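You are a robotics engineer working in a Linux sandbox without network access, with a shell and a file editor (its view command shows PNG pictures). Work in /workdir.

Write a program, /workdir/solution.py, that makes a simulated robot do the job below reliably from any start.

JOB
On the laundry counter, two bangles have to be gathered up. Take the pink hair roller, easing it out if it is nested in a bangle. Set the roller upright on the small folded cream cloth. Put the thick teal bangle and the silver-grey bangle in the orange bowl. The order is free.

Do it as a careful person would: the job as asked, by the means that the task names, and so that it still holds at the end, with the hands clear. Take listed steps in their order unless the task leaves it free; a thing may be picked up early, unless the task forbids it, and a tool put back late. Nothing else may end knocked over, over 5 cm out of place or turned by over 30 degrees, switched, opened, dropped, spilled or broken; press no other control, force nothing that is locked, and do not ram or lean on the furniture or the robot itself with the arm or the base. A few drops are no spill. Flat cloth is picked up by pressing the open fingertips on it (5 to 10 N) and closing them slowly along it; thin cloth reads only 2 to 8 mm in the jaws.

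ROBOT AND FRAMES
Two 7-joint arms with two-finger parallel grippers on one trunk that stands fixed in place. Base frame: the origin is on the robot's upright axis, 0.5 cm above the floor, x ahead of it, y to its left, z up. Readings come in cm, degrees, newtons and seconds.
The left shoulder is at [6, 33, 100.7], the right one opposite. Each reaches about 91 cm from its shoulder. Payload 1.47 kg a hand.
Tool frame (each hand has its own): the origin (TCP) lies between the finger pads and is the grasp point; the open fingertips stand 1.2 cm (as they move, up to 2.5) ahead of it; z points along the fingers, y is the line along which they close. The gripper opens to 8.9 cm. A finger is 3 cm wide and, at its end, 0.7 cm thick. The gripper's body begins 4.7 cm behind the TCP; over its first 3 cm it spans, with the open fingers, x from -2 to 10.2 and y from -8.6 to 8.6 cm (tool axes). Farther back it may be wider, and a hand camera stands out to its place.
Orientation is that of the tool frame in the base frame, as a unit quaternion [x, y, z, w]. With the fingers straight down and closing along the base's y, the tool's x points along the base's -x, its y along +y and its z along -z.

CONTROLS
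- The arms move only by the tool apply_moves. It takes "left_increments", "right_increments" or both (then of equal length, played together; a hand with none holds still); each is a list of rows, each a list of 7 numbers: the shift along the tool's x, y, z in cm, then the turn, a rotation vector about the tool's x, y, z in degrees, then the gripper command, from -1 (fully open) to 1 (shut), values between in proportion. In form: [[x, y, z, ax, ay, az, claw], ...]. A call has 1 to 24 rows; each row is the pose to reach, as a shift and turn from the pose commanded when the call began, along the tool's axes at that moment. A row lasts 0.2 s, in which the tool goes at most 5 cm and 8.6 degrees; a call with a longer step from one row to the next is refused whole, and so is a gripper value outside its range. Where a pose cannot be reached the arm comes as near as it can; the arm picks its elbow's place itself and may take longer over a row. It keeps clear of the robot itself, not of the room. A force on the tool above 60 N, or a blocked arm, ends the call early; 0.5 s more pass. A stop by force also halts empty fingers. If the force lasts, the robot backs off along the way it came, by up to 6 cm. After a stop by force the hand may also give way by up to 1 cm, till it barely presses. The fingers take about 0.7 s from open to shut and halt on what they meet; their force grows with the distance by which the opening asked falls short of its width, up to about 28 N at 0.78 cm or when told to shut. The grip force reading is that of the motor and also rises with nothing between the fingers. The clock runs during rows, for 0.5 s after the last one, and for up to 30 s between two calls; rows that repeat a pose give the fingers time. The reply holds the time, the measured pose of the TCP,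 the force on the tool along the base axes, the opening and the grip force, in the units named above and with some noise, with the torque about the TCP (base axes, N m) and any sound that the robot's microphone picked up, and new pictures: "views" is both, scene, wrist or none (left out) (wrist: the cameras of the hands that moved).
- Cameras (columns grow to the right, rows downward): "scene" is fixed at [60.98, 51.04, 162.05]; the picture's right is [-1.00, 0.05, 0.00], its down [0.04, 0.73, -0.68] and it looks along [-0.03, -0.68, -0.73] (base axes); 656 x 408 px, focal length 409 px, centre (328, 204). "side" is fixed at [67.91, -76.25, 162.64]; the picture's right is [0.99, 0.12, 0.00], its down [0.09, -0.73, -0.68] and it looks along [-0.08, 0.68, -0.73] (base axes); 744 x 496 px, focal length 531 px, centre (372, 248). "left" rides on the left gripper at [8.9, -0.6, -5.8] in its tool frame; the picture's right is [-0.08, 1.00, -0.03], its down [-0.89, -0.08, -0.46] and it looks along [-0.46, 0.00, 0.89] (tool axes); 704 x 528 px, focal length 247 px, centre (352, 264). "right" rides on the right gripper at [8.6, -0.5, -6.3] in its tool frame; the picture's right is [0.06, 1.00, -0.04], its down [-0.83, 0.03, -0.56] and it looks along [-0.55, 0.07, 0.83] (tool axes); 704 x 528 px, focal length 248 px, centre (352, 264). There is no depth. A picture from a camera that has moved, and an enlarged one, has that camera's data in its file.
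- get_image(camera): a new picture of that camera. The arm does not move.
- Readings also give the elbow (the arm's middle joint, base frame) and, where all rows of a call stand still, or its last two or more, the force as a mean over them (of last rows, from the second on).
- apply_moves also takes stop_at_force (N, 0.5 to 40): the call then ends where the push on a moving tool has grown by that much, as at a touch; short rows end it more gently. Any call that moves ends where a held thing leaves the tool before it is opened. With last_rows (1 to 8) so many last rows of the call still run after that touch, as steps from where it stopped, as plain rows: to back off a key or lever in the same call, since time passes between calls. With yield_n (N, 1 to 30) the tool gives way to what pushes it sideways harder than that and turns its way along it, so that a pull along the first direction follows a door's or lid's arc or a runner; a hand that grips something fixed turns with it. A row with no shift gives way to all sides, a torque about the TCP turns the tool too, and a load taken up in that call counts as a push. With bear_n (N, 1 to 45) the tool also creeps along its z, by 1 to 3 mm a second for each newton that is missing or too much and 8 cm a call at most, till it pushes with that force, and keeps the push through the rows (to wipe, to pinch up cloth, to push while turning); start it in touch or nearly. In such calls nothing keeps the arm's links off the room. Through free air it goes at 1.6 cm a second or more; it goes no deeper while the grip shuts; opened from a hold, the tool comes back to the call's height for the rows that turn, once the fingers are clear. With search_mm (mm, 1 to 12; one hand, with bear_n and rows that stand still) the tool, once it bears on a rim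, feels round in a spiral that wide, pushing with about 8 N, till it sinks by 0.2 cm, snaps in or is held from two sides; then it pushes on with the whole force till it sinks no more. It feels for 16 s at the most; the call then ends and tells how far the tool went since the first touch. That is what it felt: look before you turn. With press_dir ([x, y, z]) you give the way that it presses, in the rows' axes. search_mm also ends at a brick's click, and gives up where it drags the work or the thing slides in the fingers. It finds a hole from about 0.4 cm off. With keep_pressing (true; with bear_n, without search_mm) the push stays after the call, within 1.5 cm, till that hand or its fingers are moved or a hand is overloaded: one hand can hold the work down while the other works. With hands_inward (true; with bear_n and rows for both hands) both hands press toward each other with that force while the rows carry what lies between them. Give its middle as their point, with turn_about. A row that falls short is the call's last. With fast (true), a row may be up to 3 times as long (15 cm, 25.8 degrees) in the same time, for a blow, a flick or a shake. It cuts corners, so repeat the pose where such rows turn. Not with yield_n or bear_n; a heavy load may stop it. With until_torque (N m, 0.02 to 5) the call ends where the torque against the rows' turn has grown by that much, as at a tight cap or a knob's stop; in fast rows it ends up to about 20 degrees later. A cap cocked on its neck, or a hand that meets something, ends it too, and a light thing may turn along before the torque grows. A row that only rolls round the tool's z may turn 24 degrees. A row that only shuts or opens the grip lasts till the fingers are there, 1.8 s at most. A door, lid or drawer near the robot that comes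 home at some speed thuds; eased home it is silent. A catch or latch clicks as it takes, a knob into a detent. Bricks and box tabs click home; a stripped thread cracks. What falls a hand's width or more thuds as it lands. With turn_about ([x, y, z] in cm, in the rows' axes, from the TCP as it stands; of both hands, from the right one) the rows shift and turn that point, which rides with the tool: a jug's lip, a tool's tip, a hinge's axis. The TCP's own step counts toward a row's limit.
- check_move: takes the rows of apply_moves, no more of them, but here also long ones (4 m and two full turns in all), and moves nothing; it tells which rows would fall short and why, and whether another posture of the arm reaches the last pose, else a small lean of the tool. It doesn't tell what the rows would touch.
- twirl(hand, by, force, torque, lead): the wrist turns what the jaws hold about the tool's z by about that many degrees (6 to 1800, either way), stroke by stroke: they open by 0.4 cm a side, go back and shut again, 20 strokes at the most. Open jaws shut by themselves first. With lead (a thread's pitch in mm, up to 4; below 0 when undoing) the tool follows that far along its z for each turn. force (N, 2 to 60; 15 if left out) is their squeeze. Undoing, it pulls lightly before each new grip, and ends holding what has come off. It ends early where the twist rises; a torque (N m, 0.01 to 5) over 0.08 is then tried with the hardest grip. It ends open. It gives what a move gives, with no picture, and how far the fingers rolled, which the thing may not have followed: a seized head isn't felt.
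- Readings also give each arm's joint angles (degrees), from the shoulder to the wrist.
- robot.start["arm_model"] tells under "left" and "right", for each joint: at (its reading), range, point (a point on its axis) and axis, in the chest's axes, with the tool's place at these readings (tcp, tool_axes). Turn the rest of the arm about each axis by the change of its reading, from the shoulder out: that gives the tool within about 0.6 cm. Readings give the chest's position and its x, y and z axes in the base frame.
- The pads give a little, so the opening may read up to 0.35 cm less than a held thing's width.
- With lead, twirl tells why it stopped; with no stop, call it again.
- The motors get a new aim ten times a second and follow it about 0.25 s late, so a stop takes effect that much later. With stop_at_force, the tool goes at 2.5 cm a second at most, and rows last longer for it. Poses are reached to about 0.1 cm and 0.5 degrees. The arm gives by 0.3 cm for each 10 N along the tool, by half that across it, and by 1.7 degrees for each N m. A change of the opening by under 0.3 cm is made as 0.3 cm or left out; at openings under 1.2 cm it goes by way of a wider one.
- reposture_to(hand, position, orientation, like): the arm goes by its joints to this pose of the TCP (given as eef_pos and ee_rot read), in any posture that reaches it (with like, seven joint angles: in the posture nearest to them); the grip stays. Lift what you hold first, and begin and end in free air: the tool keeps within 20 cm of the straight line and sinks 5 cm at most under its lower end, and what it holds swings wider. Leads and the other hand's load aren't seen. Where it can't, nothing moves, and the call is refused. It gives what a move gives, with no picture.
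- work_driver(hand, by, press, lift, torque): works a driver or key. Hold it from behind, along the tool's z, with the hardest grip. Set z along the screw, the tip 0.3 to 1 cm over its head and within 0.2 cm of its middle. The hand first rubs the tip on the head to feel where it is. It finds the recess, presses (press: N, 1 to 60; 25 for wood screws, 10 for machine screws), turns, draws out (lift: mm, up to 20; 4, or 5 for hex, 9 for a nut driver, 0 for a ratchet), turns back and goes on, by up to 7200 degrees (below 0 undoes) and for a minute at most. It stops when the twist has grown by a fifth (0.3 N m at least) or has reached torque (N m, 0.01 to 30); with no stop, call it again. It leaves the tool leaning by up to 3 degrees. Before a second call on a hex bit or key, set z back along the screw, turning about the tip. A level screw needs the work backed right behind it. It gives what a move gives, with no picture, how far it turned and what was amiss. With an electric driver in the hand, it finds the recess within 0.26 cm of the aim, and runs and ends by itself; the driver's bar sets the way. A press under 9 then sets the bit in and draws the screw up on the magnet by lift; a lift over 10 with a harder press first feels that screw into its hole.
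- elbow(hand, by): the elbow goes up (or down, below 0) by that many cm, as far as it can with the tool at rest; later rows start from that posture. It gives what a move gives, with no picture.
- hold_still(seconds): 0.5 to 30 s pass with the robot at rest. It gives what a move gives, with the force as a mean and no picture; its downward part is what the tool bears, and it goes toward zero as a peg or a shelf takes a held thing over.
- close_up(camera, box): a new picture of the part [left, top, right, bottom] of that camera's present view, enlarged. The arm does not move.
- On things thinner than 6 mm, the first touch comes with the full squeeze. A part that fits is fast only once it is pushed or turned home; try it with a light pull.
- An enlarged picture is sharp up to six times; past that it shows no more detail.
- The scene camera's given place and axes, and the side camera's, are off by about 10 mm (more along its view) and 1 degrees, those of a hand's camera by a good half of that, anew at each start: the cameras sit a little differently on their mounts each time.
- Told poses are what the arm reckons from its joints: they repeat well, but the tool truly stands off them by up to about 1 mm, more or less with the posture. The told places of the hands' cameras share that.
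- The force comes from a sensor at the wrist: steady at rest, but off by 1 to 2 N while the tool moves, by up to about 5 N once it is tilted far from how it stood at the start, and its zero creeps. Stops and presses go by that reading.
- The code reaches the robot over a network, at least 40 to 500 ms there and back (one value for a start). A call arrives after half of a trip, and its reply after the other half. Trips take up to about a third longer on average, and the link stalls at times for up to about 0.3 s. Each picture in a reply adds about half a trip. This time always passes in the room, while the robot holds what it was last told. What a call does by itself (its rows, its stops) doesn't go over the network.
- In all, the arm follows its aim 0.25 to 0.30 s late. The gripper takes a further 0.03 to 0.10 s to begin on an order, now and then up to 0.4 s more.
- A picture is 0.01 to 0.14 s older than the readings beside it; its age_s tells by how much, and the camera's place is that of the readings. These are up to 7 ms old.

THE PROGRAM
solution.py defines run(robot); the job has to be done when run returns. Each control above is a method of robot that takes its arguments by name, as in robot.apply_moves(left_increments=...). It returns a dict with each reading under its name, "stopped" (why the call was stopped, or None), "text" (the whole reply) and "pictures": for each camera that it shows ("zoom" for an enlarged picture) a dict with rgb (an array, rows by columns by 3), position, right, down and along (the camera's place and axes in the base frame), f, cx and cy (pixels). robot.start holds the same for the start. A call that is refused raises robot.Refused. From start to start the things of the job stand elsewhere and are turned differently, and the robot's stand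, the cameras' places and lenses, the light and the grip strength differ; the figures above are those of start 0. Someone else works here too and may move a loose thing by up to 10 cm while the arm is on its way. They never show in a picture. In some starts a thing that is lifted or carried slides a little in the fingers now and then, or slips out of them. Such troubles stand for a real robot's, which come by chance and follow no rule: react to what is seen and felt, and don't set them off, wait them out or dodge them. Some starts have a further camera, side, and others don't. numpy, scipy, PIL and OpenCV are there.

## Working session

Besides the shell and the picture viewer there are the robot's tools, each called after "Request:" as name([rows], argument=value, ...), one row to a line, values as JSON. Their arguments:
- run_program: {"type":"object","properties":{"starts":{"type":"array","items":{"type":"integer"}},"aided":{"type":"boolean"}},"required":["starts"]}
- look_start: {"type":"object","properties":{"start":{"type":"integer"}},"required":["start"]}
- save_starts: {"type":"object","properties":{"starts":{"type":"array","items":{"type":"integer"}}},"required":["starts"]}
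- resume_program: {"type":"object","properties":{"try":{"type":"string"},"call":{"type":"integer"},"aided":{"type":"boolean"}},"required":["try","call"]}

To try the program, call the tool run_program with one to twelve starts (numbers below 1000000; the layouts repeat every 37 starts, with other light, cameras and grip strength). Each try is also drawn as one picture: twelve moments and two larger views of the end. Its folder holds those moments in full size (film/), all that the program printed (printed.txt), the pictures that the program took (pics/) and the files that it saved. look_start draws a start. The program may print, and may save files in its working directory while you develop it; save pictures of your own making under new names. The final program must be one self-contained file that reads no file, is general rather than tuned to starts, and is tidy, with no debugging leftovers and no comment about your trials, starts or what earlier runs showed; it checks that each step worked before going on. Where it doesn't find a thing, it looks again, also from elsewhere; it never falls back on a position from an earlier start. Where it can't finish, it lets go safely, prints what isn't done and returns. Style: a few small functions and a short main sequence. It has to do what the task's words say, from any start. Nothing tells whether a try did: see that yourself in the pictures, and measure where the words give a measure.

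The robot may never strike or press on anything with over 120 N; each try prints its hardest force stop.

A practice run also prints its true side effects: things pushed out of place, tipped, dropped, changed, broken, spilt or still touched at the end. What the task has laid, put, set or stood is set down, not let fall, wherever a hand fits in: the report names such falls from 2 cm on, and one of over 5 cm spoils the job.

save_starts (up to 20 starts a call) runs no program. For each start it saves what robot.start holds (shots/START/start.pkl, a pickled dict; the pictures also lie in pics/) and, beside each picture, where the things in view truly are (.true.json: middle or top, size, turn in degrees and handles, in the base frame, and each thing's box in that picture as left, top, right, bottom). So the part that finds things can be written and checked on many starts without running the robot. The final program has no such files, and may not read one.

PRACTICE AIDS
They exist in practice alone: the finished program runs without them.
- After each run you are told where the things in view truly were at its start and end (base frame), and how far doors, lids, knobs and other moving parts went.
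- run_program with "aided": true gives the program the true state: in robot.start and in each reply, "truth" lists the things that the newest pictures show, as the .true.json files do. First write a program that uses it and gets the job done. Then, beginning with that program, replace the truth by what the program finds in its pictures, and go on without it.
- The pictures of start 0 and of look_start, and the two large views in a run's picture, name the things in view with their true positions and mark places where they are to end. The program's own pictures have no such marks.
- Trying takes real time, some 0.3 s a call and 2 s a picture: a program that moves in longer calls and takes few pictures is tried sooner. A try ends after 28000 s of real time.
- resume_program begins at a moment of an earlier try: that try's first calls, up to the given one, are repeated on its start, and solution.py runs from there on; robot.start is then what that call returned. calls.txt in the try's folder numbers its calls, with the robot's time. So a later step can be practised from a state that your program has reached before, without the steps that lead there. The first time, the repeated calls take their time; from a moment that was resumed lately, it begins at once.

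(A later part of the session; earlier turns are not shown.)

```bash
cd /workdir/dev && ls -la && cat build.sh && wc -l *.py
```

```text
total 7784
drwxr-xr-x 2 agent agent    4096 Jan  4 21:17 .
drwxr-xr-x 8 agent agent    4096 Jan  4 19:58 ..
-rw-r--r-- 1 agent agent   12746 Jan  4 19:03 aided.py
-rw-r--r-- 1 agent agent    1824 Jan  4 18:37 base0.py
-rw-r--r-- 1 agent agent     862 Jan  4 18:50 brief.sh
-rw-r--r-- 1 agent agent     194 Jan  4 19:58 build.sh
-rw-r--r-- 1 agent agent    8681 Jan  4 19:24 calib.pkl
-rw-r--r-- 1 agent agent    2501 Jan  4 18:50 calib0.py
-rw-r--r-- 1 agent agent    1634 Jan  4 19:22 calib1.py
-rw-r--r-- 1 agent agent    1530 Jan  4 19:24 calib2.py
-rw-r--r-- 1 agent agent     701 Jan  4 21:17 cfg.py
-rw-r--r-- 1 agent agent     641 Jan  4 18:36 common.py
-rw-r--r-- 1 agent agent     485 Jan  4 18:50 data.py
-rw-r--r-- 1 agent agent    4422 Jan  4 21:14 dbg.py
-rw-r--r-- 1 agent agent    1148 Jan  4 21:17 drop.py
-rw-r--r-- 1 agent agent     351 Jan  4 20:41 ed.py
-rw-r--r-- 1 agent agent     779 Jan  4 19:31 ev_bowl.py
-rw-r--r-- 1 agent agent     373 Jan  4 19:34 ev_cal.py
-rw-r--r-- 1 agent agent    1360 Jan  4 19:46 ev_find.py
-rw-r--r-- 1 agent agent    1462 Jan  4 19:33 ev_parts.py
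-rw-r--r-- 1 agent agent    1568 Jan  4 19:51 ev_plan.py
-rw-r--r-- 1 agent agent    1554 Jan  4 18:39 handshape.py
-rw-r--r-- 1 agent agent   73872 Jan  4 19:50 layouts.pkl
-rw-r--r-- 1 agent agent  177947 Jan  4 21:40 m1.jpg
-rw-r--r-- 1 agent agent  327484 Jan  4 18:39 m2.jpg
-rw-r--r-- 1 agent agent  432436 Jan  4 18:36 m3.jpg
-rw-r--r-- 1 agent agent  331624 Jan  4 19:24 m_cloth.jpg
-rw-r--r-- 1 agent agent  337384 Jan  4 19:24 m_roller.jpg
-rw-r--r-- 1 agent agent  289176 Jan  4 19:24 m_silver.jpg
-rw-r--r-- 1 agent agent 5714981 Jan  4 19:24 matches.pkl
-rw-r--r-- 1 agent agent     833 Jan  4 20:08 mk_cloth.py
-rw-r--r-- 1 agent agent    1146 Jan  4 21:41 mk_roller.py
-rw-r--r-- 1 agent agent     786 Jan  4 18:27 mont.py
-rw-r--r-- 1 agent agent    8084 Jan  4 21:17 motion.py
-rw-r--r-- 1 agent agent    4722 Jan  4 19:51 motion_aided.py
-rw-r--r-- 1 agent agent    5113 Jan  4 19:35 mount.pkl
-rw-r--r-- 1 agent agent    5226 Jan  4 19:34 mount_sift.pkl
-rw-r--r-- 1 agent agent    1545 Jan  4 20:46 off.py
-rw-r--r-- 1 agent agent    1438 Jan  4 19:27 ortho0.py
-rw-r--r-- 1 agent agent    5632 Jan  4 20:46 plan.py
-rw-r--r-- 1 agent agent    2824 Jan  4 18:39 reach.py
-rw-r--r-- 1 agent agent    5345 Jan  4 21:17 scene.py
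-rw-r--r-- 1 agent agent    1091 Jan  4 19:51 scene0.py
-rw-r--r-- 1 agent agent    1300 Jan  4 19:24 stats.py
-rw-r--r-- 1 agent agent    1559 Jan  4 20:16 sum.py
-rw-r--r-- 1 agent agent    1494 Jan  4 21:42 t.py
-rw-r--r-- 1 agent agent    9498 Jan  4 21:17 task.py
-rw-r--r-- 1 agent agent   14394 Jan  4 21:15 vision.py
-rw-r--r-- 1 agent agent   12514 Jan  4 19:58 vision_old.py
-rw-r--r-- 1 agent agent   13793 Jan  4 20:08 vision_v1.py
cd /workdir/dev; cat motion.py vision.py scene.py plan.py task.py $* > ../solution.py; python3 -m pyflakes ../solution.py 2>/dev/null; python3 -m py_compile ../solution.py; wc -l ../solution.py
   221 aided.py
    36 base0.py
    42 calib0.py
    29 calib1.py
    29 calib2.py
    12 cfg.py
    19 common.py
    10 data.py
    70 dbg.py
    20 drop.py
     9 ed.py
    16 ev_bowl.py
     7 ev_cal.py
    23 ev_find.py
    28 ev_parts.py
    25 ev_plan.py
    30 handshape.py
    14 mk_cloth.py
    18 mk_roller.py
    15 mont.py
   168 motion.py
   100 motion_aided.py
    27 off.py
    28 ortho0.py
   104 plan.py
    52 reach.py
   107 scene.py
    21 scene0.py
    25 stats.py
    21 sum.py
    25 t.py
   229 task.py
   271 vision.py
   237 vision_old.py
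   264 vision_v1.py
  2352 total
```

```bash
cd /workdir/dev && for f in head motion vision; do [ -f $f.py ] && { echo "#### $f"; cat $f.py; }; done
```

```text
#### motion
"""Stands the pink hair roller on the cream cloth and lays both bangles in the orange bowl.

Lengths are in cm and angles in degrees. The things' sizes are nominal; their scale is measured on the bowl.
"""
import functools
import itertools
from types import SimpleNamespace as Plan

import cv2
import numpy as np
from scipy import ndimage
from scipy.optimize import least_squares
from scipy.spatial.transform import Rotation

UP = np.array([0.0, 0.0, 1.0])
ARM_LENGTH, WRIST_BACK, WRIST_ASIDE = 64.5, 24.7, 7.6
PAD_HALF, PAD_THICK, FULL_OPEN, EMPTY = 1.55, 0.7, 8.9, 0.35
BOWL_FOOT, BOWL_RIM, BOWL_HEIGHT, BOWL_WALL = 6.0, 8.0, 9.05, 0.3
ROLLER_RADIUS, ROLLER_HOLE, ROLLER_HEIGHT = 1.6, 0.66, 6.0
CLOTH_HALF, CLOTH_CORNER, CLOTH_HEIGHT = (7.2, 8.2), 2.5, 1.2
BANGLES = {"teal": (3.0, 0.72), "silver": (2.95, 0.5)}  # radius of the ring and of its tube
NAMES = {"roller": "hair roller", "cloth": "cloth", "bowl": "bowl", "teal": "teal bangle", "silver": "silver bangle"}
ATTEMPTS = 8
WORK_AREA = (0, -92), (112, 92)
PARKED = 65, 36, 22, 10  # bearing, distance and height from the shoulder, and the fingers' tilt and roll
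LOOKOUTS = ((68, 37, 24, 30, 0), (42, 37, 24, 30, 0), (14, 48, 25, 56, 10),
            (5, 46, 20, 25, 55), (-12, 52, 26, 60, 0), (-30, 50, 22, 38, -25))


class Trouble(Exception):
    """A step did not work."""


class OutOfReach(Trouble):
    """A hand fell short of a pose without meeting anything."""


# ---------------------------------------------------------------- the hands

def orient(yaw, tilt, roll=0.0):
    """Tool axes with the fingers leaning from straight down towards the heading yaw, the camera ahead of them."""
    return (Rotation.from_euler("ZYX", [yaw, -tilt, 180], degrees=True)
            * Rotation.from_euler("z", roll, degrees=True)).as_matrix()


def heading(yaw):
    return np.array([np.cos(np.radians(yaw)), np.sin(np.radians(yaw)), 0])


def circle(radius):
    return radius * np.array([heading(yaw) for yaw in range(0, 360, 24)])


def tip_ahead(opening):
    return np.sqrt(5.5 ** 2 - (opening / 2 - 0.9) ** 2) - 3.0


def box_edges(*spans):
    axes = [np.linspace(low, high, int((high - low) / 1.2) + 2) for low, high in spans]
    points = np.array(list(itertools.product(*axes)))
    return points[sum(np.isin(points[:, i], axes[i][[0, -1]]).astype(int) for i in range(3)) > 1]


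@functools.lru_cache
def hand_parts(opening):
    """Points in the tool frame on three parts of each finger, the gripper's body, the camera and the plug."""
    half, tip = opening / 2, tip_ahead(opening)
    knuckle = np.interp(opening, [0, 5, FULL_OPEN], [5.5, 7.5, 8.7]), -3.9 - 0.35 * opening
    finger = [box_edges((-PAD_HALF, PAD_HALF), (half, half + PAD_THICK), (tip - 4.2, tip)),
              box_edges((-0.85, 0.85), (half + PAD_THICK, half + 1.4), (tip - 4.5, tip - 0.8)),
              np.vstack([np.linspace([x, half + 2, tip - 4.5], [x / 2, *knuckle], 5) for x in (-1.4, 1.4)]
                        + [np.linspace([x, *knuckle], [x, 5.2, knuckle[1] - 2.2], 4) for x in (-0.7, 0.7)])]
    body = [(a * x * (1.85 - 0.13 * z), b * y * (4.6 if z > -5 else 5.2), z) for z in np.arange(-4.8, -16, -1.0)
            for x, y in ((1, 0), (1, 0.5), (0.85, 0.92), (0.5, 1)) for a in (1, -1) for b in (1, -1)]
    camera, plug = box_edges((7.5, 11.5), (-2, 2), (-10.2, -6)), box_edges((-5.6, -3.2), (-1.6, 1.6), (-12.1, -8.4))
    return finger + [part * [1, -1, 1] for part in finger] + [np.array(body), camera, plug]


class Hand:
    def __init__(self, robot, side):
        self.robot, self.side, self.outward = robot, side, 1 if side == "left" else -1
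        self.shoulder = np.add(robot.start["chest position"], robot.start["arm_model"][side]["point"][1])
        self.mount = np.zeros(6)  # how its camera is turned and shifted from the told pose
        self.tint = np.zeros(2)  # the counter's colour in that camera
        self.asked = FULL_OPEN
        self.taken = None  # the plan by which it took what it holds
        self.note(robot.start)

    def note(self, reply):
        self.at = np.array(reply[self.side + "_eef_pos"])
        self.axes = Rotation.from_quat(reply[self.side + "_ee_rot"]).as_matrix()
        self.opening = reply[self.side + "_gripper_width"]
        return reply.get("stopped")

    def bearing(self, point):
        return np.degrees(np.arctan2(point[1] - self.shoulder[1], point[0] - self.shoulder[0]))

    def serves(self, point):
        """Whether the hand can go near a point without reaching far across the trunk."""
        return self.outward * self.bearing(point) > -62 and np.linalg.norm((point - self.shoulder)[:2]) < 96

    def station(self, bearing, distance, height, tilt, roll=0):
        """A pose given from the shoulder, mirrored for the right arm."""
        yaw = self.outward * bearing
        return self.shoulder + distance * heading(yaw) + height * UP, orient(yaw, tilt, self.outward * roll)

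    def wrist(self, at, axes):
        arm = at - WRIST_BACK * axes[:, 2] - self.shoulder
        aside = arm - np.multiply.outer(arm @ axes[:, 2], axes[:, 2])
        return self.shoulder + arm - WRIST_ASIDE * aside / np.linalg.norm(aside, axis=-1, keepdims=True)

    def stretch(self, at, axes):
        return np.linalg.norm(self.wrist(at, axes) - self.shoulder, axis=-1)

    def within_reach(self, at, axes, length=ARM_LENGTH):
        for _ in range(4):
            at = at - heading(self.bearing(at)) * max(0, self.stretch(at, axes) - length)
        return at

    def loads(self):
        return [self.taken.load] if self.taken else []

    def body(self, at, axes, opening):
        """Points on the hand, on its load and on the underside of the wrist and the forearm."""
        wrist = self.wrist(at, axes)
        line = np.vstack([at - np.outer([19, 23, 27], axes[:, 2]), np.linspace(wrist, self.shoulder, 25)[:8]])
        under = [line + side * axes[:, 1] - 4.6 * UP for side in (-5, -2, 2, 5)]
        return np.vstack([at + np.vstack(hand_parts(opening) + self.loads()) @ axes.T, *under])

    def look(self):
        return View(self, self.robot.get_image(camera=self.side)["pictures"][self.side])

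    def play(self, rows, **options):
        return self.note(self.robot.apply_moves(**{self.side + "_increments": np.asarray(rows).tolist()}, **options))

    def glide(self, at, axes, step, **options):
        """Goes straight towards a pose, by at most step in a row, and gives the reason if it was stopped."""
        for _ in range(5):
            shift = (at - self.at) @ self.axes
            turn = Rotation.from_matrix(self.axes.T @ axes).as_rotvec(degrees=True)
            count = int(max(np.linalg.norm(shift) / step, np.linalg.norm(turn) / 7.5)) + 1
            stopped = self.play([[*shift * k / count, *turn * k / count, 1 - 2 * self.asked / FULL_OPEN]
                                 for k in range(1, min(count, 24) + 1)], **options)
            if stopped or count <= 24:
                break
        return stopped

    def move(self, at, axes=None, step=3.0, **options):
        stopped = self.glide(at, self.axes if axes is None else axes, step, **options)
        if stopped:
            raise Trouble(f"the {self.side} hand was stopped: {stopped}")
        if np.linalg.norm(at - self.at) > 1.0:
            raise OutOfReach(f"the {self.side} hand fell short")

    def unfold(self):
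        """Goes to the parking place with the elbow up."""
        at, axes = self.station(*PARKED)
        self.note(self.robot.reposture_to(hand=self.side, position=at.tolist(), like=[-65, 0, 0, 70, 0, 100, 0],
                                          orientation=Rotation.from_matrix(axes).as_quat().tolist()))

    def touch(self, at):
        """Goes slowly towards a point and tells whether it met something."""
        return bool(self.glide(at, self.axes, 0.15, stop_at_force=3))

    def grip(self, opening, rows=5):
        widths = np.linspace(self.opening, opening, rows + 1)[1:].clip(0, FULL_OPEN)
        self.asked = opening
        self.play([[0, 0, 0, 0, 0, 0, 1 - 2 * width / FULL_OPEN] for width in [*widths, widths[-1]]])
#### vision


# ---------------------------------------------------------------- the cameras

class View:
    """A picture from a hand's camera, as brightness and as how much redder and bluer it is than the counter."""

    def __init__(self, hand, picture):
        self.hand, self.tool_at, self.tool_axes, self.opening = hand, hand.at, hand.axes, hand.opening
        self.own_parts = hand_parts(hand.opening)[:6] + hand.loads()
        self.rgb, self.focal = np.ascontiguousarray(picture["rgb"], np.uint8), picture["f"]
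        self.centre = np.array([picture["cx"], picture["cy"]]) - 0.5
        self.told = np.array(picture["position"]), np.c_[picture["right"], picture["down"], picture["along"]]
        red, green, blue = np.log(self.rgb.astype(np.float32) + 8).transpose(2, 0, 1)
        self.light = (red + green + blue) / 3
        self.red, self.blue = red - green - hand.tint[0], blue - green - hand.tint[1]

    def pose(self, mount=None):
        mount = self.hand.mount if mount is None else mount
        at, axes = self.told
        return at + axes @ mount[3:], axes @ Rotation.from_rotvec(mount[:3], degrees=True).as_matrix()

    def pixels(self, points, mount=None):
        at, axes = self.pose(mount)
        local = (points - at) @ axes
        return local[..., :2] / np.maximum(local[..., 2:], 0.1) * self.focal + self.centre

    def rays(self, pixels):
        return np.c_[(pixels - self.centre) / self.focal, np.ones(len(pixels))]

    def sample(self, grid, *images):
        pixels = self.pixels(grid).astype(np.float32)
        return np.array([cv2.remap(image.astype(np.float32), pixels, None, cv2.INTER_LINEAR) for image in images])

    def clear(self):
        """Where the picture is not hidden by the fingers and their load."""
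        mask = np.ones(self.light.shape, np.uint8)
        for part in self.own_parts:
            corners = self.pixels(self.tool_at + part @ self.tool_axes.T).astype(np.int32)
            cv2.fillConvexPoly(mask, cv2.convexHull(corners), 0)
        return cv2.erode(mask, np.ones((7, 7)), borderValue=0) > 0

    def orange(self):
        return ndimage.binary_opening((self.red > 0.2) & (self.red - self.blue > 0.4), iterations=2)


def balance_colours(views, grid):
    """Makes the usual colour on the grid the zero of one camera's colours."""
    red, blue, clear = np.hstack([view.sample(grid, view.red, view.blue, view.clear()) for view in views])
    if (clear > 0.99).sum() > 500:
        tint = np.median([red[clear > 0.99], blue[clear > 0.99]], axis=1)
        views[0].hand.tint += tint
        for view in views:
            view.red, view.blue = view.red - tint[0], view.blue - tint[1]


def matched_rays(views):
    """For each two views, the rays of the spots that look alike in both."""
    sift = cv2.SIFT_create(contrastThreshold=0.008, enable_precise_upscale=True)
    spots, pairs = [], []
    for view in views:
        keys, looks = sift.detectAndCompute(cv2.cvtColor(view.rgb, cv2.COLOR_RGB2GRAY), view.clear().astype(np.uint8))
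        if len(keys) > 2:
            spots.append((view, view.rays(cv2.KeyPoint_convert(keys)), np.sqrt(looks / looks.sum(1, keepdims=True))))
    for (one, rays_1, looks_1), (two, rays_2, looks_2) in itertools.combinations(spots, 2):
        same = [a for a, b in cv2.BFMatcher().knnMatch(looks_1, looks_2, k=2) if a.distance < 0.8 * b.distance]
        pairs.append((one, two, rays_1[[m.queryIdx for m in same]], rays_2[[m.trainIdx for m in same]]))
    return pairs


def ray_misses(mount, one, two, rays_1, rays_2):
    """By how many pixels matched rays of two views fail to meet."""
    (at_1, axes_1), (at_2, axes_2) = one.pose(mount), two.pose(mount)
    lines_1 = np.cross(at_2 - at_1, rays_2 @ axes_2.T) @ axes_1
    lines_2 = np.cross(at_2 - at_1, rays_1 @ axes_1.T) @ axes_2
    return one.focal * (lines_1 * rays_1).sum(1) / np.linalg.norm(np.c_[lines_1[:, :2], lines_2[:, :2]], axis=1)


def finger_outline(opening):
    """Points in the tool frame on those fingertip edges that the hand's camera sees against the room."""
    lines = [((-1.5, 0.04, -2.2), (-1.5, 0.04, -0.6)), ((-1, 0.04, -0.1), (1, 0.04, -0.1)),
             ((1.5, 0.35, -0.13), (1.5, 0.55, -0.13)), ((1.5, 0.77, -0.9), (1.5, 0.77, -0.4))]
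    side = np.vstack([np.linspace(*ends, 3) for ends in lines]) + [0, opening / 2, tip_ahead(opening)]
    return np.vstack([side, side * [1, -1, 1]])


def calibrate(views):
    """The turn and shift of a camera on its mount that make its views agree and put the fingers where they show."""
    pairs, first = matched_rays(views), views[0]
    brightest = np.max([view.rgb.mean(2) for view in views], axis=0)
    dark = brightest < 0.55 * np.median(brightest)
    to_outline = ndimage.distance_transform_edt(~dark) - ndimage.distance_transform_edt(dark) + dark - 0.5
    outline = first.tool_at + finger_outline(first.opening) @ first.tool_axes.T

    def finger_misses(mount):
        pixels = first.pixels(outline, mount).T[::-1]
        return np.r_[ndimage.map_coordinates(to_outline, pixels, order=1, mode="nearest"), 0.3 * mount]

    def misses(mount):
        return np.concatenate([finger_misses(mount)] + [ray_misses(mount, *pair) for pair in pairs])

    best = least_squares(finger_misses, np.zeros(6), loss="soft_l1").x
    for gate in (10, 4, 2):
        near = np.abs(misses(best)) < gate
        best = least_squares(lambda mount: misses(mount)[near], best, loss="cauchy", f_scale=gate / 4).x
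    return best


# ---------------------------------------------------------------- finding things

def level_grid(low, high, step, z):
    x, y = np.meshgrid(np.arange(low[0], high[0], step), np.arange(low[1], high[1], step), indexing="ij")
    return np.dstack([x, y, np.full(x.shape, float(z))])


def level_distance(points, place):
    return np.hypot(points[..., 0] - place[0], points[..., 1] - place[1])


def votes(views, masks, grid, heights):
    """For each height over the grid, the share of the views in which that point lies on their mask."""
    images = [(mask & view.clear(), view.clear()) for view, mask in zip(views, masks)]
    counts = np.array([sum(view.sample(grid + height * UP, *pair) for view, pair in zip(views, images))
                       for height in heights])
    return counts[:, 0] / np.maximum(counts[:, 1], 2.5)


def bowl_outline(view, inside):
    """Rays (origin and direction) along the convex outline of the orange patch that covers most of a grid."""
    patches, _ = ndimage.label(view.orange())
    hits = ndimage.map_coordinates(patches, view.pixels(inside).T[::-1], order=0)
    if not hits.any():
        return np.empty((0, 6))
    patch = (patches == np.bincount(hits[hits > 0]).argmax()).astype(np.uint8)
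    hull = cv2.polylines(np.zeros_like(patch), [cv2.convexHull(cv2.findNonZero(patch))], True, 1, 5)
    border = ndimage.binary_dilation(patch) & ~ndimage.binary_erosion(patch) & (hull > 0) & view.clear()
    at, axes = view.pose()
    return np.c_[np.tile(at, (border.sum(), 1)), view.rays(np.argwhere(border)[:, ::-1]) @ axes.T]


def fit_bowl(views, guess, free):
    """Fits the first few of the bowl's (x, y, foot height, scale) to its outlines; also gives the share that fits."""
    inside = level_grid(guess - 8, guess + 8, 1, guess[2] + 5)
    rays = np.vstack([bowl_outline(view, inside) for view in views])
    up = np.linspace(0, 1, 25)[:, None]

    def misses(values):
        x, y, z, scale = *values, *guess[free:]
        along = (z + up * BOWL_HEIGHT * scale - rays[:, 2]) / rays[:, 5]
        aside = np.hypot(rays[:, 0] + along * rays[:, 3] - x, rays[:, 1] + along * rays[:, 4] - y)
        return (aside - scale * (BOWL_FOOT + up * (BOWL_RIM - BOWL_FOOT))).min(0)

    if len(rays) < 300:
        return guess, 0
    best = guess[:free]
    for slack in (5, 1, 0.15):
        best = least_squares(misses, best, loss="cauchy", f_scale=slack).x
    return np.r_[best, guess[free:]], np.mean(np.abs(misses(best)) < 0.4)


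def find_bowl(views):
    grid, heights = level_grid(*WORK_AREA, 2, 0), np.arange(72, 114, 2)
    share = ndimage.uniform_filter(votes(views, [view.orange() for view in views], grid, heights) ** 2, 5, mode="constant")
    level, row, column = np.unravel_index(share.argmax(), share.shape)
    return fit_bowl(views, np.r_[grid[row, column, :2], heights[level] - 5, 1], 4)


def find_clutter(views, bowl):
    """Posts for the other things on the counter: the tall green and teal ones, and the low coloured ones."""
    grid, posts = level_grid(*WORK_AREA, 1, bowl[2]), []
    tall = votes(views, [(view.red < -0.2) & (view.blue < 0.35) for view in views], grid, [9])[0] > 0.7
    low = votes(views, [np.hypot(view.red, view.blue) > 0.25 for view in views], grid, [2])[0] > 0.7
    low = ndimage.binary_opening(low & (level_distance(grid, bowl) > 10), np.ones((3, 3)))
    for mask, shape in ((tall, (30, 5, 10, 1)), (low, (4, 4.5, 4.5, 1))):
        patches, count = ndimage.label(mask)
        cells = [grid[patches == label] for label in range(1, count + 1)]
        posts += [(*patch.mean(0), *shape) for patch in cells if 5 <= len(patch) < 150]
    return posts


class TopView:
    """A level plane as the views show it, nearer views counting more: its colours and the direction of its edges."""

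    def __init__(self, views, low, high, step, z, past_bowl=True):
        self.grid, self.step = level_grid(low, high, step, z), step
        total, weights = 0, 1e-9
        for view in views:
            usable = view.clear() & ~(past_bowl & ndimage.binary_opening(view.orange(), iterations=8))
            light, red, blue, usable = view.sample(self.grid, view.light, view.red, view.blue, usable)
            along, across = np.gradient(cv2.GaussianBlur(light, (0, 0), 0.8), step)
            slopes = (along + 1j * across) / np.sqrt(along ** 2 + across ** 2 + 0.12 ** 2)
            nearness = 50 / np.linalg.norm(self.grid - view.pose()[0], axis=2)
            weight = (ndimage.minimum_filter(usable, 5) > 0.99) * nearness ** 4
            total, weights = total + weight * np.array([light, red, blue, slopes, slopes ** 2]), weights + weight
        self.light, self.red, self.blue = (total[:3] / weights).real
        (self.slopes, self.edges), self.seen = total[3:] / weights, 1.0 * (weights > 1e-6)
        self.needed = 0.75  # the share of a pattern that has to be in view for a full score
        span = np.arange(-46, 47) * step
        self.offsets = span[:, None] + 1j * span

    def blend(self, image, kernel, band):
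        real, imaginary, seen = (cv2.filter2D(a, -1, b, borderType=cv2.BORDER_CONSTANT)
                                 for a, b in ((image.real, kernel.real), (image.imag, kernel.imag), (self.seen, band)))
        return (real + imaginary) / np.maximum(seen, self.needed * band.sum())

    def mean(self, image, inner, outer):
        """At every spot, the mean of the image over a ring around it."""
        band = (np.minimum(np.abs(self.offsets) - inner, outer - np.abs(self.offsets)) / self.step + 0.5).clip(0, 1)
        return self.blend(image * self.seen, band, band)

    def stripe(self, image, inner, outer):
        """At every spot, by how much a ring around it stands out from both its sides."""
        sides = self.mean(image, inner - 0.6, inner) + self.mean(image, outer, outer + 0.6)
        return self.mean(image, inner, outer) - sides / 2

    def outline(self, distance, width, part=1):
        """At every spot, how well the edges run along a line, given by each offset's distance from that line."""
        along, across = np.gradient(distance, self.step)
        band = np.exp(-(distance / width) ** 2) * part
        return self.blend(self.edges, band * (along + 1j * across) ** 2, band)

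    def circle(self, radius, width):
        return self.outline(np.abs(self.offsets) - radius, width)

    def peak(self, score):
        best = self.grid[np.unravel_index(score.argmax(), score.shape)]
        weight = (score - 0.93 * score.max()).clip(0) * (level_distance(self.grid, best) < 1) + 1e-15
        return np.average(self.grid.reshape(-1, 3), axis=0, weights=weight.ravel())


def teal_score(top, scale):
    radius, tube = np.multiply(BANGLES["teal"], scale)
    teal = (-top.red / 0.3).clip(0, 1) * (np.abs(top.blue - 0.1) < 0.25)
    return top.stripe(teal, radius - tube, radius + tube) + 0.3 * top.circle(radius, 0.9)


def silver_score(top, scale):
    radius, tube = np.multiply(BANGLES["silver"], scale)
    ring = radius - tube, radius + tube
    coloured = top.mean((np.hypot(top.red, top.blue) / 0.15 - 1).clip(0, 1), *ring)
    grey = top.stripe((top.blue - top.red).clip(-0.15, 0.2), *ring)
    bright = top.stripe(top.light, *ring).clip(-0.2, 0.2)
    return (top.circle(radius, 0.7) + 3 * grey + 0.3 * bright) * (1 - coloured)


def roller_score(top, scale):
    """The roller's end is a pink disc with a dark hole and, on one end, a red dot."""
    radius = np.abs(top.offsets) / scale + 1e-9
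    band = np.exp(-((radius - ROLLER_HOLE) / 0.15) ** 2)
    hole = top.blend(top.slopes, band * top.offsets / scale / radius, band)
    pink = top.mean(((top.red + top.blue) / 0.1).clip(0, 1), 0.7 * scale, 1.5 * scale)
    dot = cv2.dilate(top.mean(top.red, -1, 0.35) - top.mean(top.red, 0.6, 1), np.uint8(np.abs(radius - 1.18) < 0.2))
    return (0.4 * top.circle(ROLLER_RADIUS * scale, 0.2) + 0.5 * hole) * (0.4 + 0.6 * pink) * (0.9 + (1.5 * dot).clip(0, 0.45))


def cloth_score(top, scale):
    """The cloth is a rounded rectangle of about the counter's colour that darkens towards its outline."""
    best = 0
    for turn in np.exp(1j * np.radians(np.arange(0, 180, 5))):
        local = top.offsets / turn / scale
        beyond = np.abs([local.real, local.imag]).T - CLOTH_HALF + CLOTH_CORNER
        distance = scale * (np.linalg.norm(beyond.clip(0), axis=2).T - CLOTH_CORNER)
        (along, across), band = np.gradient(distance, top.step), np.exp(-(distance / 0.2) ** 2)
        best = np.maximum(best, top.blend(top.slopes, -band * (along + 1j * across), band))
    cream = top.mean(np.hypot(top.red, top.blue + 0.05) < 0.11, 2.5, 6 * scale)
    return 0.87 * best * (cream / 0.4 - 0.7).clip(0, 1)


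# For each thing, the height at which it shows best and how well a spot matches it.
LOOKS = {"cloth": (0.9, cloth_score), "roller": (ROLLER_HEIGHT, roller_score),
         "teal": (BANGLES["teal"][1], teal_score), "silver": (BANGLES["silver"][1], silver_score)}
```

```bash
cd /workdir/dev && for f in scene plan; do [ -f $f.py ] && { echo "#### $f"; cat $f.py; }; done
```

```text
#### scene


def likeliest(candidates):
    return max(candidates, key=lambda candidate: candidate[1])


class Scene:
    """What the cameras have shown. A thing's place is the middle of its foot."""

    def __init__(self, hands):
        self.hands, self.places, self.clutter, self.mistaken = hands, {}, [], []
        self.z = self.scale = None
        self.stale, self.surveys = True, 0

    def learn(self, views):
        """Finds everything anew in both hands' views of the whole counter."""
        cameras = [[view for view in views if view.hand is hand] for hand in self.hands]
        for own in cameras:
            own[0].hand.mount = calibrate(own)
            balance_colours(own, level_grid((50, -60), (95, 60), 1, own[0].hand.shoulder[2] - 12))
        bowl, fit = find_bowl(views)
        if fit < 0.5 or not 0.8 < bowl[3] < 1.2:
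            raise Trouble("the bowl was not found")
        self.places, self.z, self.scale = {"bowl": bowl[:3]}, bowl[2], bowl[3]
        for own in cameras:
            balance_colours(own, level_grid(bowl - 26, bowl + [12, 26, 0, 0], 1, self.z))
        self.clutter = find_clutter(views, bowl)
        for name in LOOKS:
            place, score = self.search(name, views, *WORK_AREA, 0.25, self.mistaken)
            if score > 0.4:
                self.places[name] = place
        self.stale = False

    def search(self, name, views, low, high, step, mistaken=()):
        """The likeliest place of a thing in an area, on the counter or on the cloth, and its score."""
        (height, rate), found = LOOKS[name], []
        for z in [self.z] + [self.z + CLOTH_HEIGHT * self.scale] * (name != "cloth"):
            top = TopView(views, low, high, step, z + height * self.scale)
            if name in self.places:
                top.needed = np.where(level_distance(top.grid, self.places[name]) < 1.6, 0.4, top.needed)
            score = rate(top, self.scale) * (name == "cloth" or self.on_cloth(top.grid, 7.7) == (z > self.z))
            for place, radius in [((0, 0), 40), (self.place("bowl"), 7)] + [(at, 3) for n, at in mistaken if n == name]:
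                score[level_distance(top.grid, place) < radius] *= 0.3
            found.append((np.r_[top.peak(score)[:2], z], score.max()))
        return likeliest(found)

    def holder(self):
        return next((hand for hand in self.hands if hand.taken), None)

    def place(self, name):
        if name not in self.places:
            self.stale = True
            raise Trouble(f"the {NAMES[name]} has not been found")
        return self.places[name]

    def spot(self, name, view):
        """Looks for a thing around its known place; if it shows, updates that place and returns True."""
        old = self.place(name)
        if name == "bowl":
            guesses = [old] + [old + 7 * heading(yaw) for yaw in range(0, 360, 90)]
            place, fit = likeliest(fit_bowl([view], np.r_[guess, self.scale], 2) for guess in guesses)
            found = fit > 0.75
        else:
            reach, step = (24, 0.25) if name == "cloth" else (17, 0.125)
            place, score = self.search(name, [view], old - reach, old + reach, step)
            found = score > 0.52
        if found:
            self.places[name] = place[:3]
        return found

    def shift_since(self, known):
        return max(level_distance(self.places[name], known[name]) for name in known)

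    def in_bowl(self, name, view):
        """Whether a view into the bowl shows the bangle: teal as a ring that is not red, silver as a thin bright one."""
        bowl, (radius, tube) = self.places["bowl"], np.multiply(BANGLES[name], self.scale)
        for height in (0.7, 2, 3.3):
            top = TopView([view], bowl - 10, bowl + 10, 0.2, self.z + height, past_bowl=False)
            shine = (ndimage.white_tophat(top.light, 8) / 0.25 - 0.3).clip(0, 1) * (top.red > 0)
            share = top.mean(shine if name == "silver" else 2.0 * (top.red < 0.1), radius - 0.8 * tube, radius + 0.6 * tube)
            if share[level_distance(top.grid, bowl) < 5].max() > 0.66:
                return True
        return False

    def on_cloth(self, points, within=4.0):
        return level_distance(points, self.places.get("cloth", (0, 0))) < within * self.scale

    @property
    def rim(self):
        return self.z + BOWL_HEIGHT * self.scale

    def cloth_top(self):
        return self.place("cloth") + CLOTH_HEIGHT * self.scale * UP

    def bowl_surface(self, points, margin):
        """The height that points must keep to stay over the bowl's floor and a margin off its wall."""
        foot, rim = BOWL_FOOT * self.scale - BOWL_WALL - margin, BOWL_RIM * self.scale - BOWL_WALL - margin
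        distance = np.linalg.norm(points[..., :2] - self.places["bowl"][:2], axis=-1)
        return np.interp(distance, [foot, rim, rim + 2, rim + 2.2], [self.z + BOWL_WALL, self.rim + margin, self.rim + margin, self.z])

    def posts(self, without=None):
        if self.z is None:
            return []
        shapes = {"bowl": np.multiply([BOWL_HEIGHT, BOWL_FOOT, BOWL_RIM], self.scale) + 0.8,
                  "roller": (ROLLER_HEIGHT * self.scale + 2, 2.8, 2.8)}
        own = [(*place, *shapes[name], 3) for name, place in self.places.items() if name in shapes and name != without]
        return [(60, 0, self.z - 10.2, 10, 200, 200, 3), *own, *self.clutter]
#### plan


# ---------------------------------------------------------------- planning

def intrusion(posts, points):
    """How deep the points reach into the posts: upright cones (x, y, z, height, foot radius, top radius, weight)."""
    x, y, z, height, foot, top, weight = np.reshape(posts, (-1, 7)).T[..., None]
    up = (points[:, 2] - z) / height
    aside = foot + (top - foot) * up - np.hypot(points[:, 0] - x, points[:, 1] - y)
    return (weight * np.minimum(aside, height * (1 - up))).max(1).clip(0).sum()


def way_out(at, axes, z):
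    """The point at height z on the way up and back out of a pose."""
    way = UP - axes[:, 2]
    return at + np.multiply.outer(z - at[..., 2], way / way[2])


def cheapest(plans):
    return min(plans, key=lambda plan: plan.cost, default=Plan(cost=np.inf))


def plan_visit(hand, posts, at, axes, opening, lift, z):
    """The way from height z down to a pose, the last part of it vertical, with a cost for what is in the way."""
    near = at + lift * UP
    stretch = hand.stretch(np.array([at, near]), axes)
    if stretch.max() > ARM_LENGTH or not hand.serves(at):
        return Plan(cost=np.inf)
    top = hand.within_reach(way_out(near, axes, z), axes)
    cost = max(intrusion(posts, hand.body(point, axes, opening)) for point in (at, *np.linspace(near, top, 4)))
    sideways = 1 - heading(hand.bearing(at) - 90) @ axes[:, 1]
    cost += 0.6 * sideways + max(0, 22 - stretch.min()) / 3 + max(0, stretch.max() - 60) / 15
    return Plan(cost=cost, hand=hand, at=at, axes=axes, near=near, top=top, hover=top, opening=opening)


def plan_roller(scene, hand, foot, tilt):
    """How to hold the roller by its upper end as it stands at foot."""
    posts, plans = scene.posts(without="roller"), []
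    for yaw in hand.bearing(foot) + np.arange(-90, 91, 5):
        at = foot + (ROLLER_HEIGHT * scene.scale - 0.5) * UP - 0.6 * np.sin(np.radians(tilt)) * heading(yaw)
        plans.append(plan_visit(hand, posts, at, orient(yaw, tilt), 4.8, 2.8, scene.rim + 9))
    plan = cheapest(plans)
    if plan.cost < np.inf:
        ends = [foot + scene.scale * (circle(ROLLER_RADIUS) + height * UP) for height in (0, ROLLER_HEIGHT)]
        plan.load, plan.hover = (np.vstack(ends) - plan.at) @ plan.axes, plan.near if hand.taken else plan.top
    return plan


def plan_roller_move(scene, hands):
    plans = []
    for hand, tilt in itertools.product(hands, range(20, 66, 5)):
        take, put = (plan_roller(scene, hand, foot, tilt) for foot in (scene.place("roller"), scene.cloth_top()))
        take.cost, take.tilt = take.cost + put.cost + abs(tilt - 28) / 25, tilt
        plans.append(take)
    return cheapest(plans)


def plan_pinch(scene, hand, name):
    """How to pinch a bangle's wall with the fingertips' lower corners, which cannot wedge in its hole."""
    radius, tube = np.multiply(BANGLES[name], scene.scale)
    centre, opening, posts, plans = scene.place(name), 2 * tube + 2.0, scene.posts(), []
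    for tilt, turn, side in itertools.product(range(30, 61, 5), range(-90, 91, 6), (1, -1)):
        yaw, slope = hand.bearing(centre) + turn, np.tan(np.radians(tilt))
        axes = orient(yaw, tilt)
        corner = centre + side * (radius - 0.1) * axes[:, 1] - heading(yaw) * tube * (1 / slope - slope) / 2
        plans.append(plan_visit(hand, posts, corner - axes @ [-PAD_HALF, 0, tip_ahead(opening)], axes, opening, 2.5, scene.rim + 6))
        plans[-1].cost += abs(tilt - 40) / 15
    plan = cheapest(plans)
    if plan.cost < np.inf:
        plan.load = (centre + tube * UP + circle(radius) - plan.at) @ plan.axes
    return plan


def plan_lay(scene, hand, name, load):
    """The pose that brings a held bangle (load: its points in the tool frame) lowest in the bowl."""
    tube, bowl, posts = BANGLES[name][1] * scene.scale, scene.places["bowl"], scene.posts(without="bowl")
    opening, yaw, best = 2 * tube + 1.2, hand.bearing(bowl), Plan(cost=np.inf)
    spots = bowl + level_grid((-7, -3), (3, 3.1), 0.5, 0).reshape(-1, 3) @ orient(yaw, 0).T
    for tilt, turn, roll in itertools.product(range(20, 57, 3), (0, -20, 20), range(-60, 61, 15)):
        axes = orient(yaw + turn, tilt, roll)
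        at = spots[hand.stretch(spots + 7 * UP, axes) < ARM_LENGTH + 1]
        if not len(at) or not hand.serves(bowl):
            continue
        parts, ring = np.vstack(hand_parts(opening)) @ axes.T, load @ axes.T - tube * UP
        hand_z = (scene.bowl_surface(at[:, None] + parts, 0.45) - parts[:, 2]).max(1)
        at[:, 2] = np.maximum(hand_z, (scene.bowl_surface(at[:, None] + ring, tube + 0.2) - ring[:, 2]).max(1))
        top = way_out(at, axes, scene.rim + 2.5 - ring[:, 2].min())
        costs = 1.5 * (at[:, 2] - bowl[2] - BOWL_WALL) + ring[:, 2].mean() + ring[:, 2].min() / 2 + (abs(roll) + abs(turn)) / 200
        costs[np.maximum(hand.stretch(at, axes), hand.stretch(top, axes)) > ARM_LENGTH] = np.inf
        i = costs.argmin()
        if costs[i] < best.cost:
            cost = costs[i] + max(intrusion(posts, hand.body(point, axes, opening)) for point in np.linspace(at[i], top[i], 3))
            deepest = way_out(at[i], axes, max(hand_z[i], at[i, 2] - 0.5))
            best = cheapest([best, Plan(cost=cost, hand=hand, at=deepest, axes=axes, top=top[i], hover=top[i], opening=opening,
                                        near=way_out(at[i], axes, at[i, 2] + 3))])
    return best


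def plan_bangle_move(scene, hands, name):
    plans = [plan_pinch(scene, hand, name) for hand in hands]
    for plan in plans:
        if plan.cost < np.inf:
            plan.cost += plan_lay(scene, plan.hand, name, plan.load).cost
    return cheapest(plans)
```

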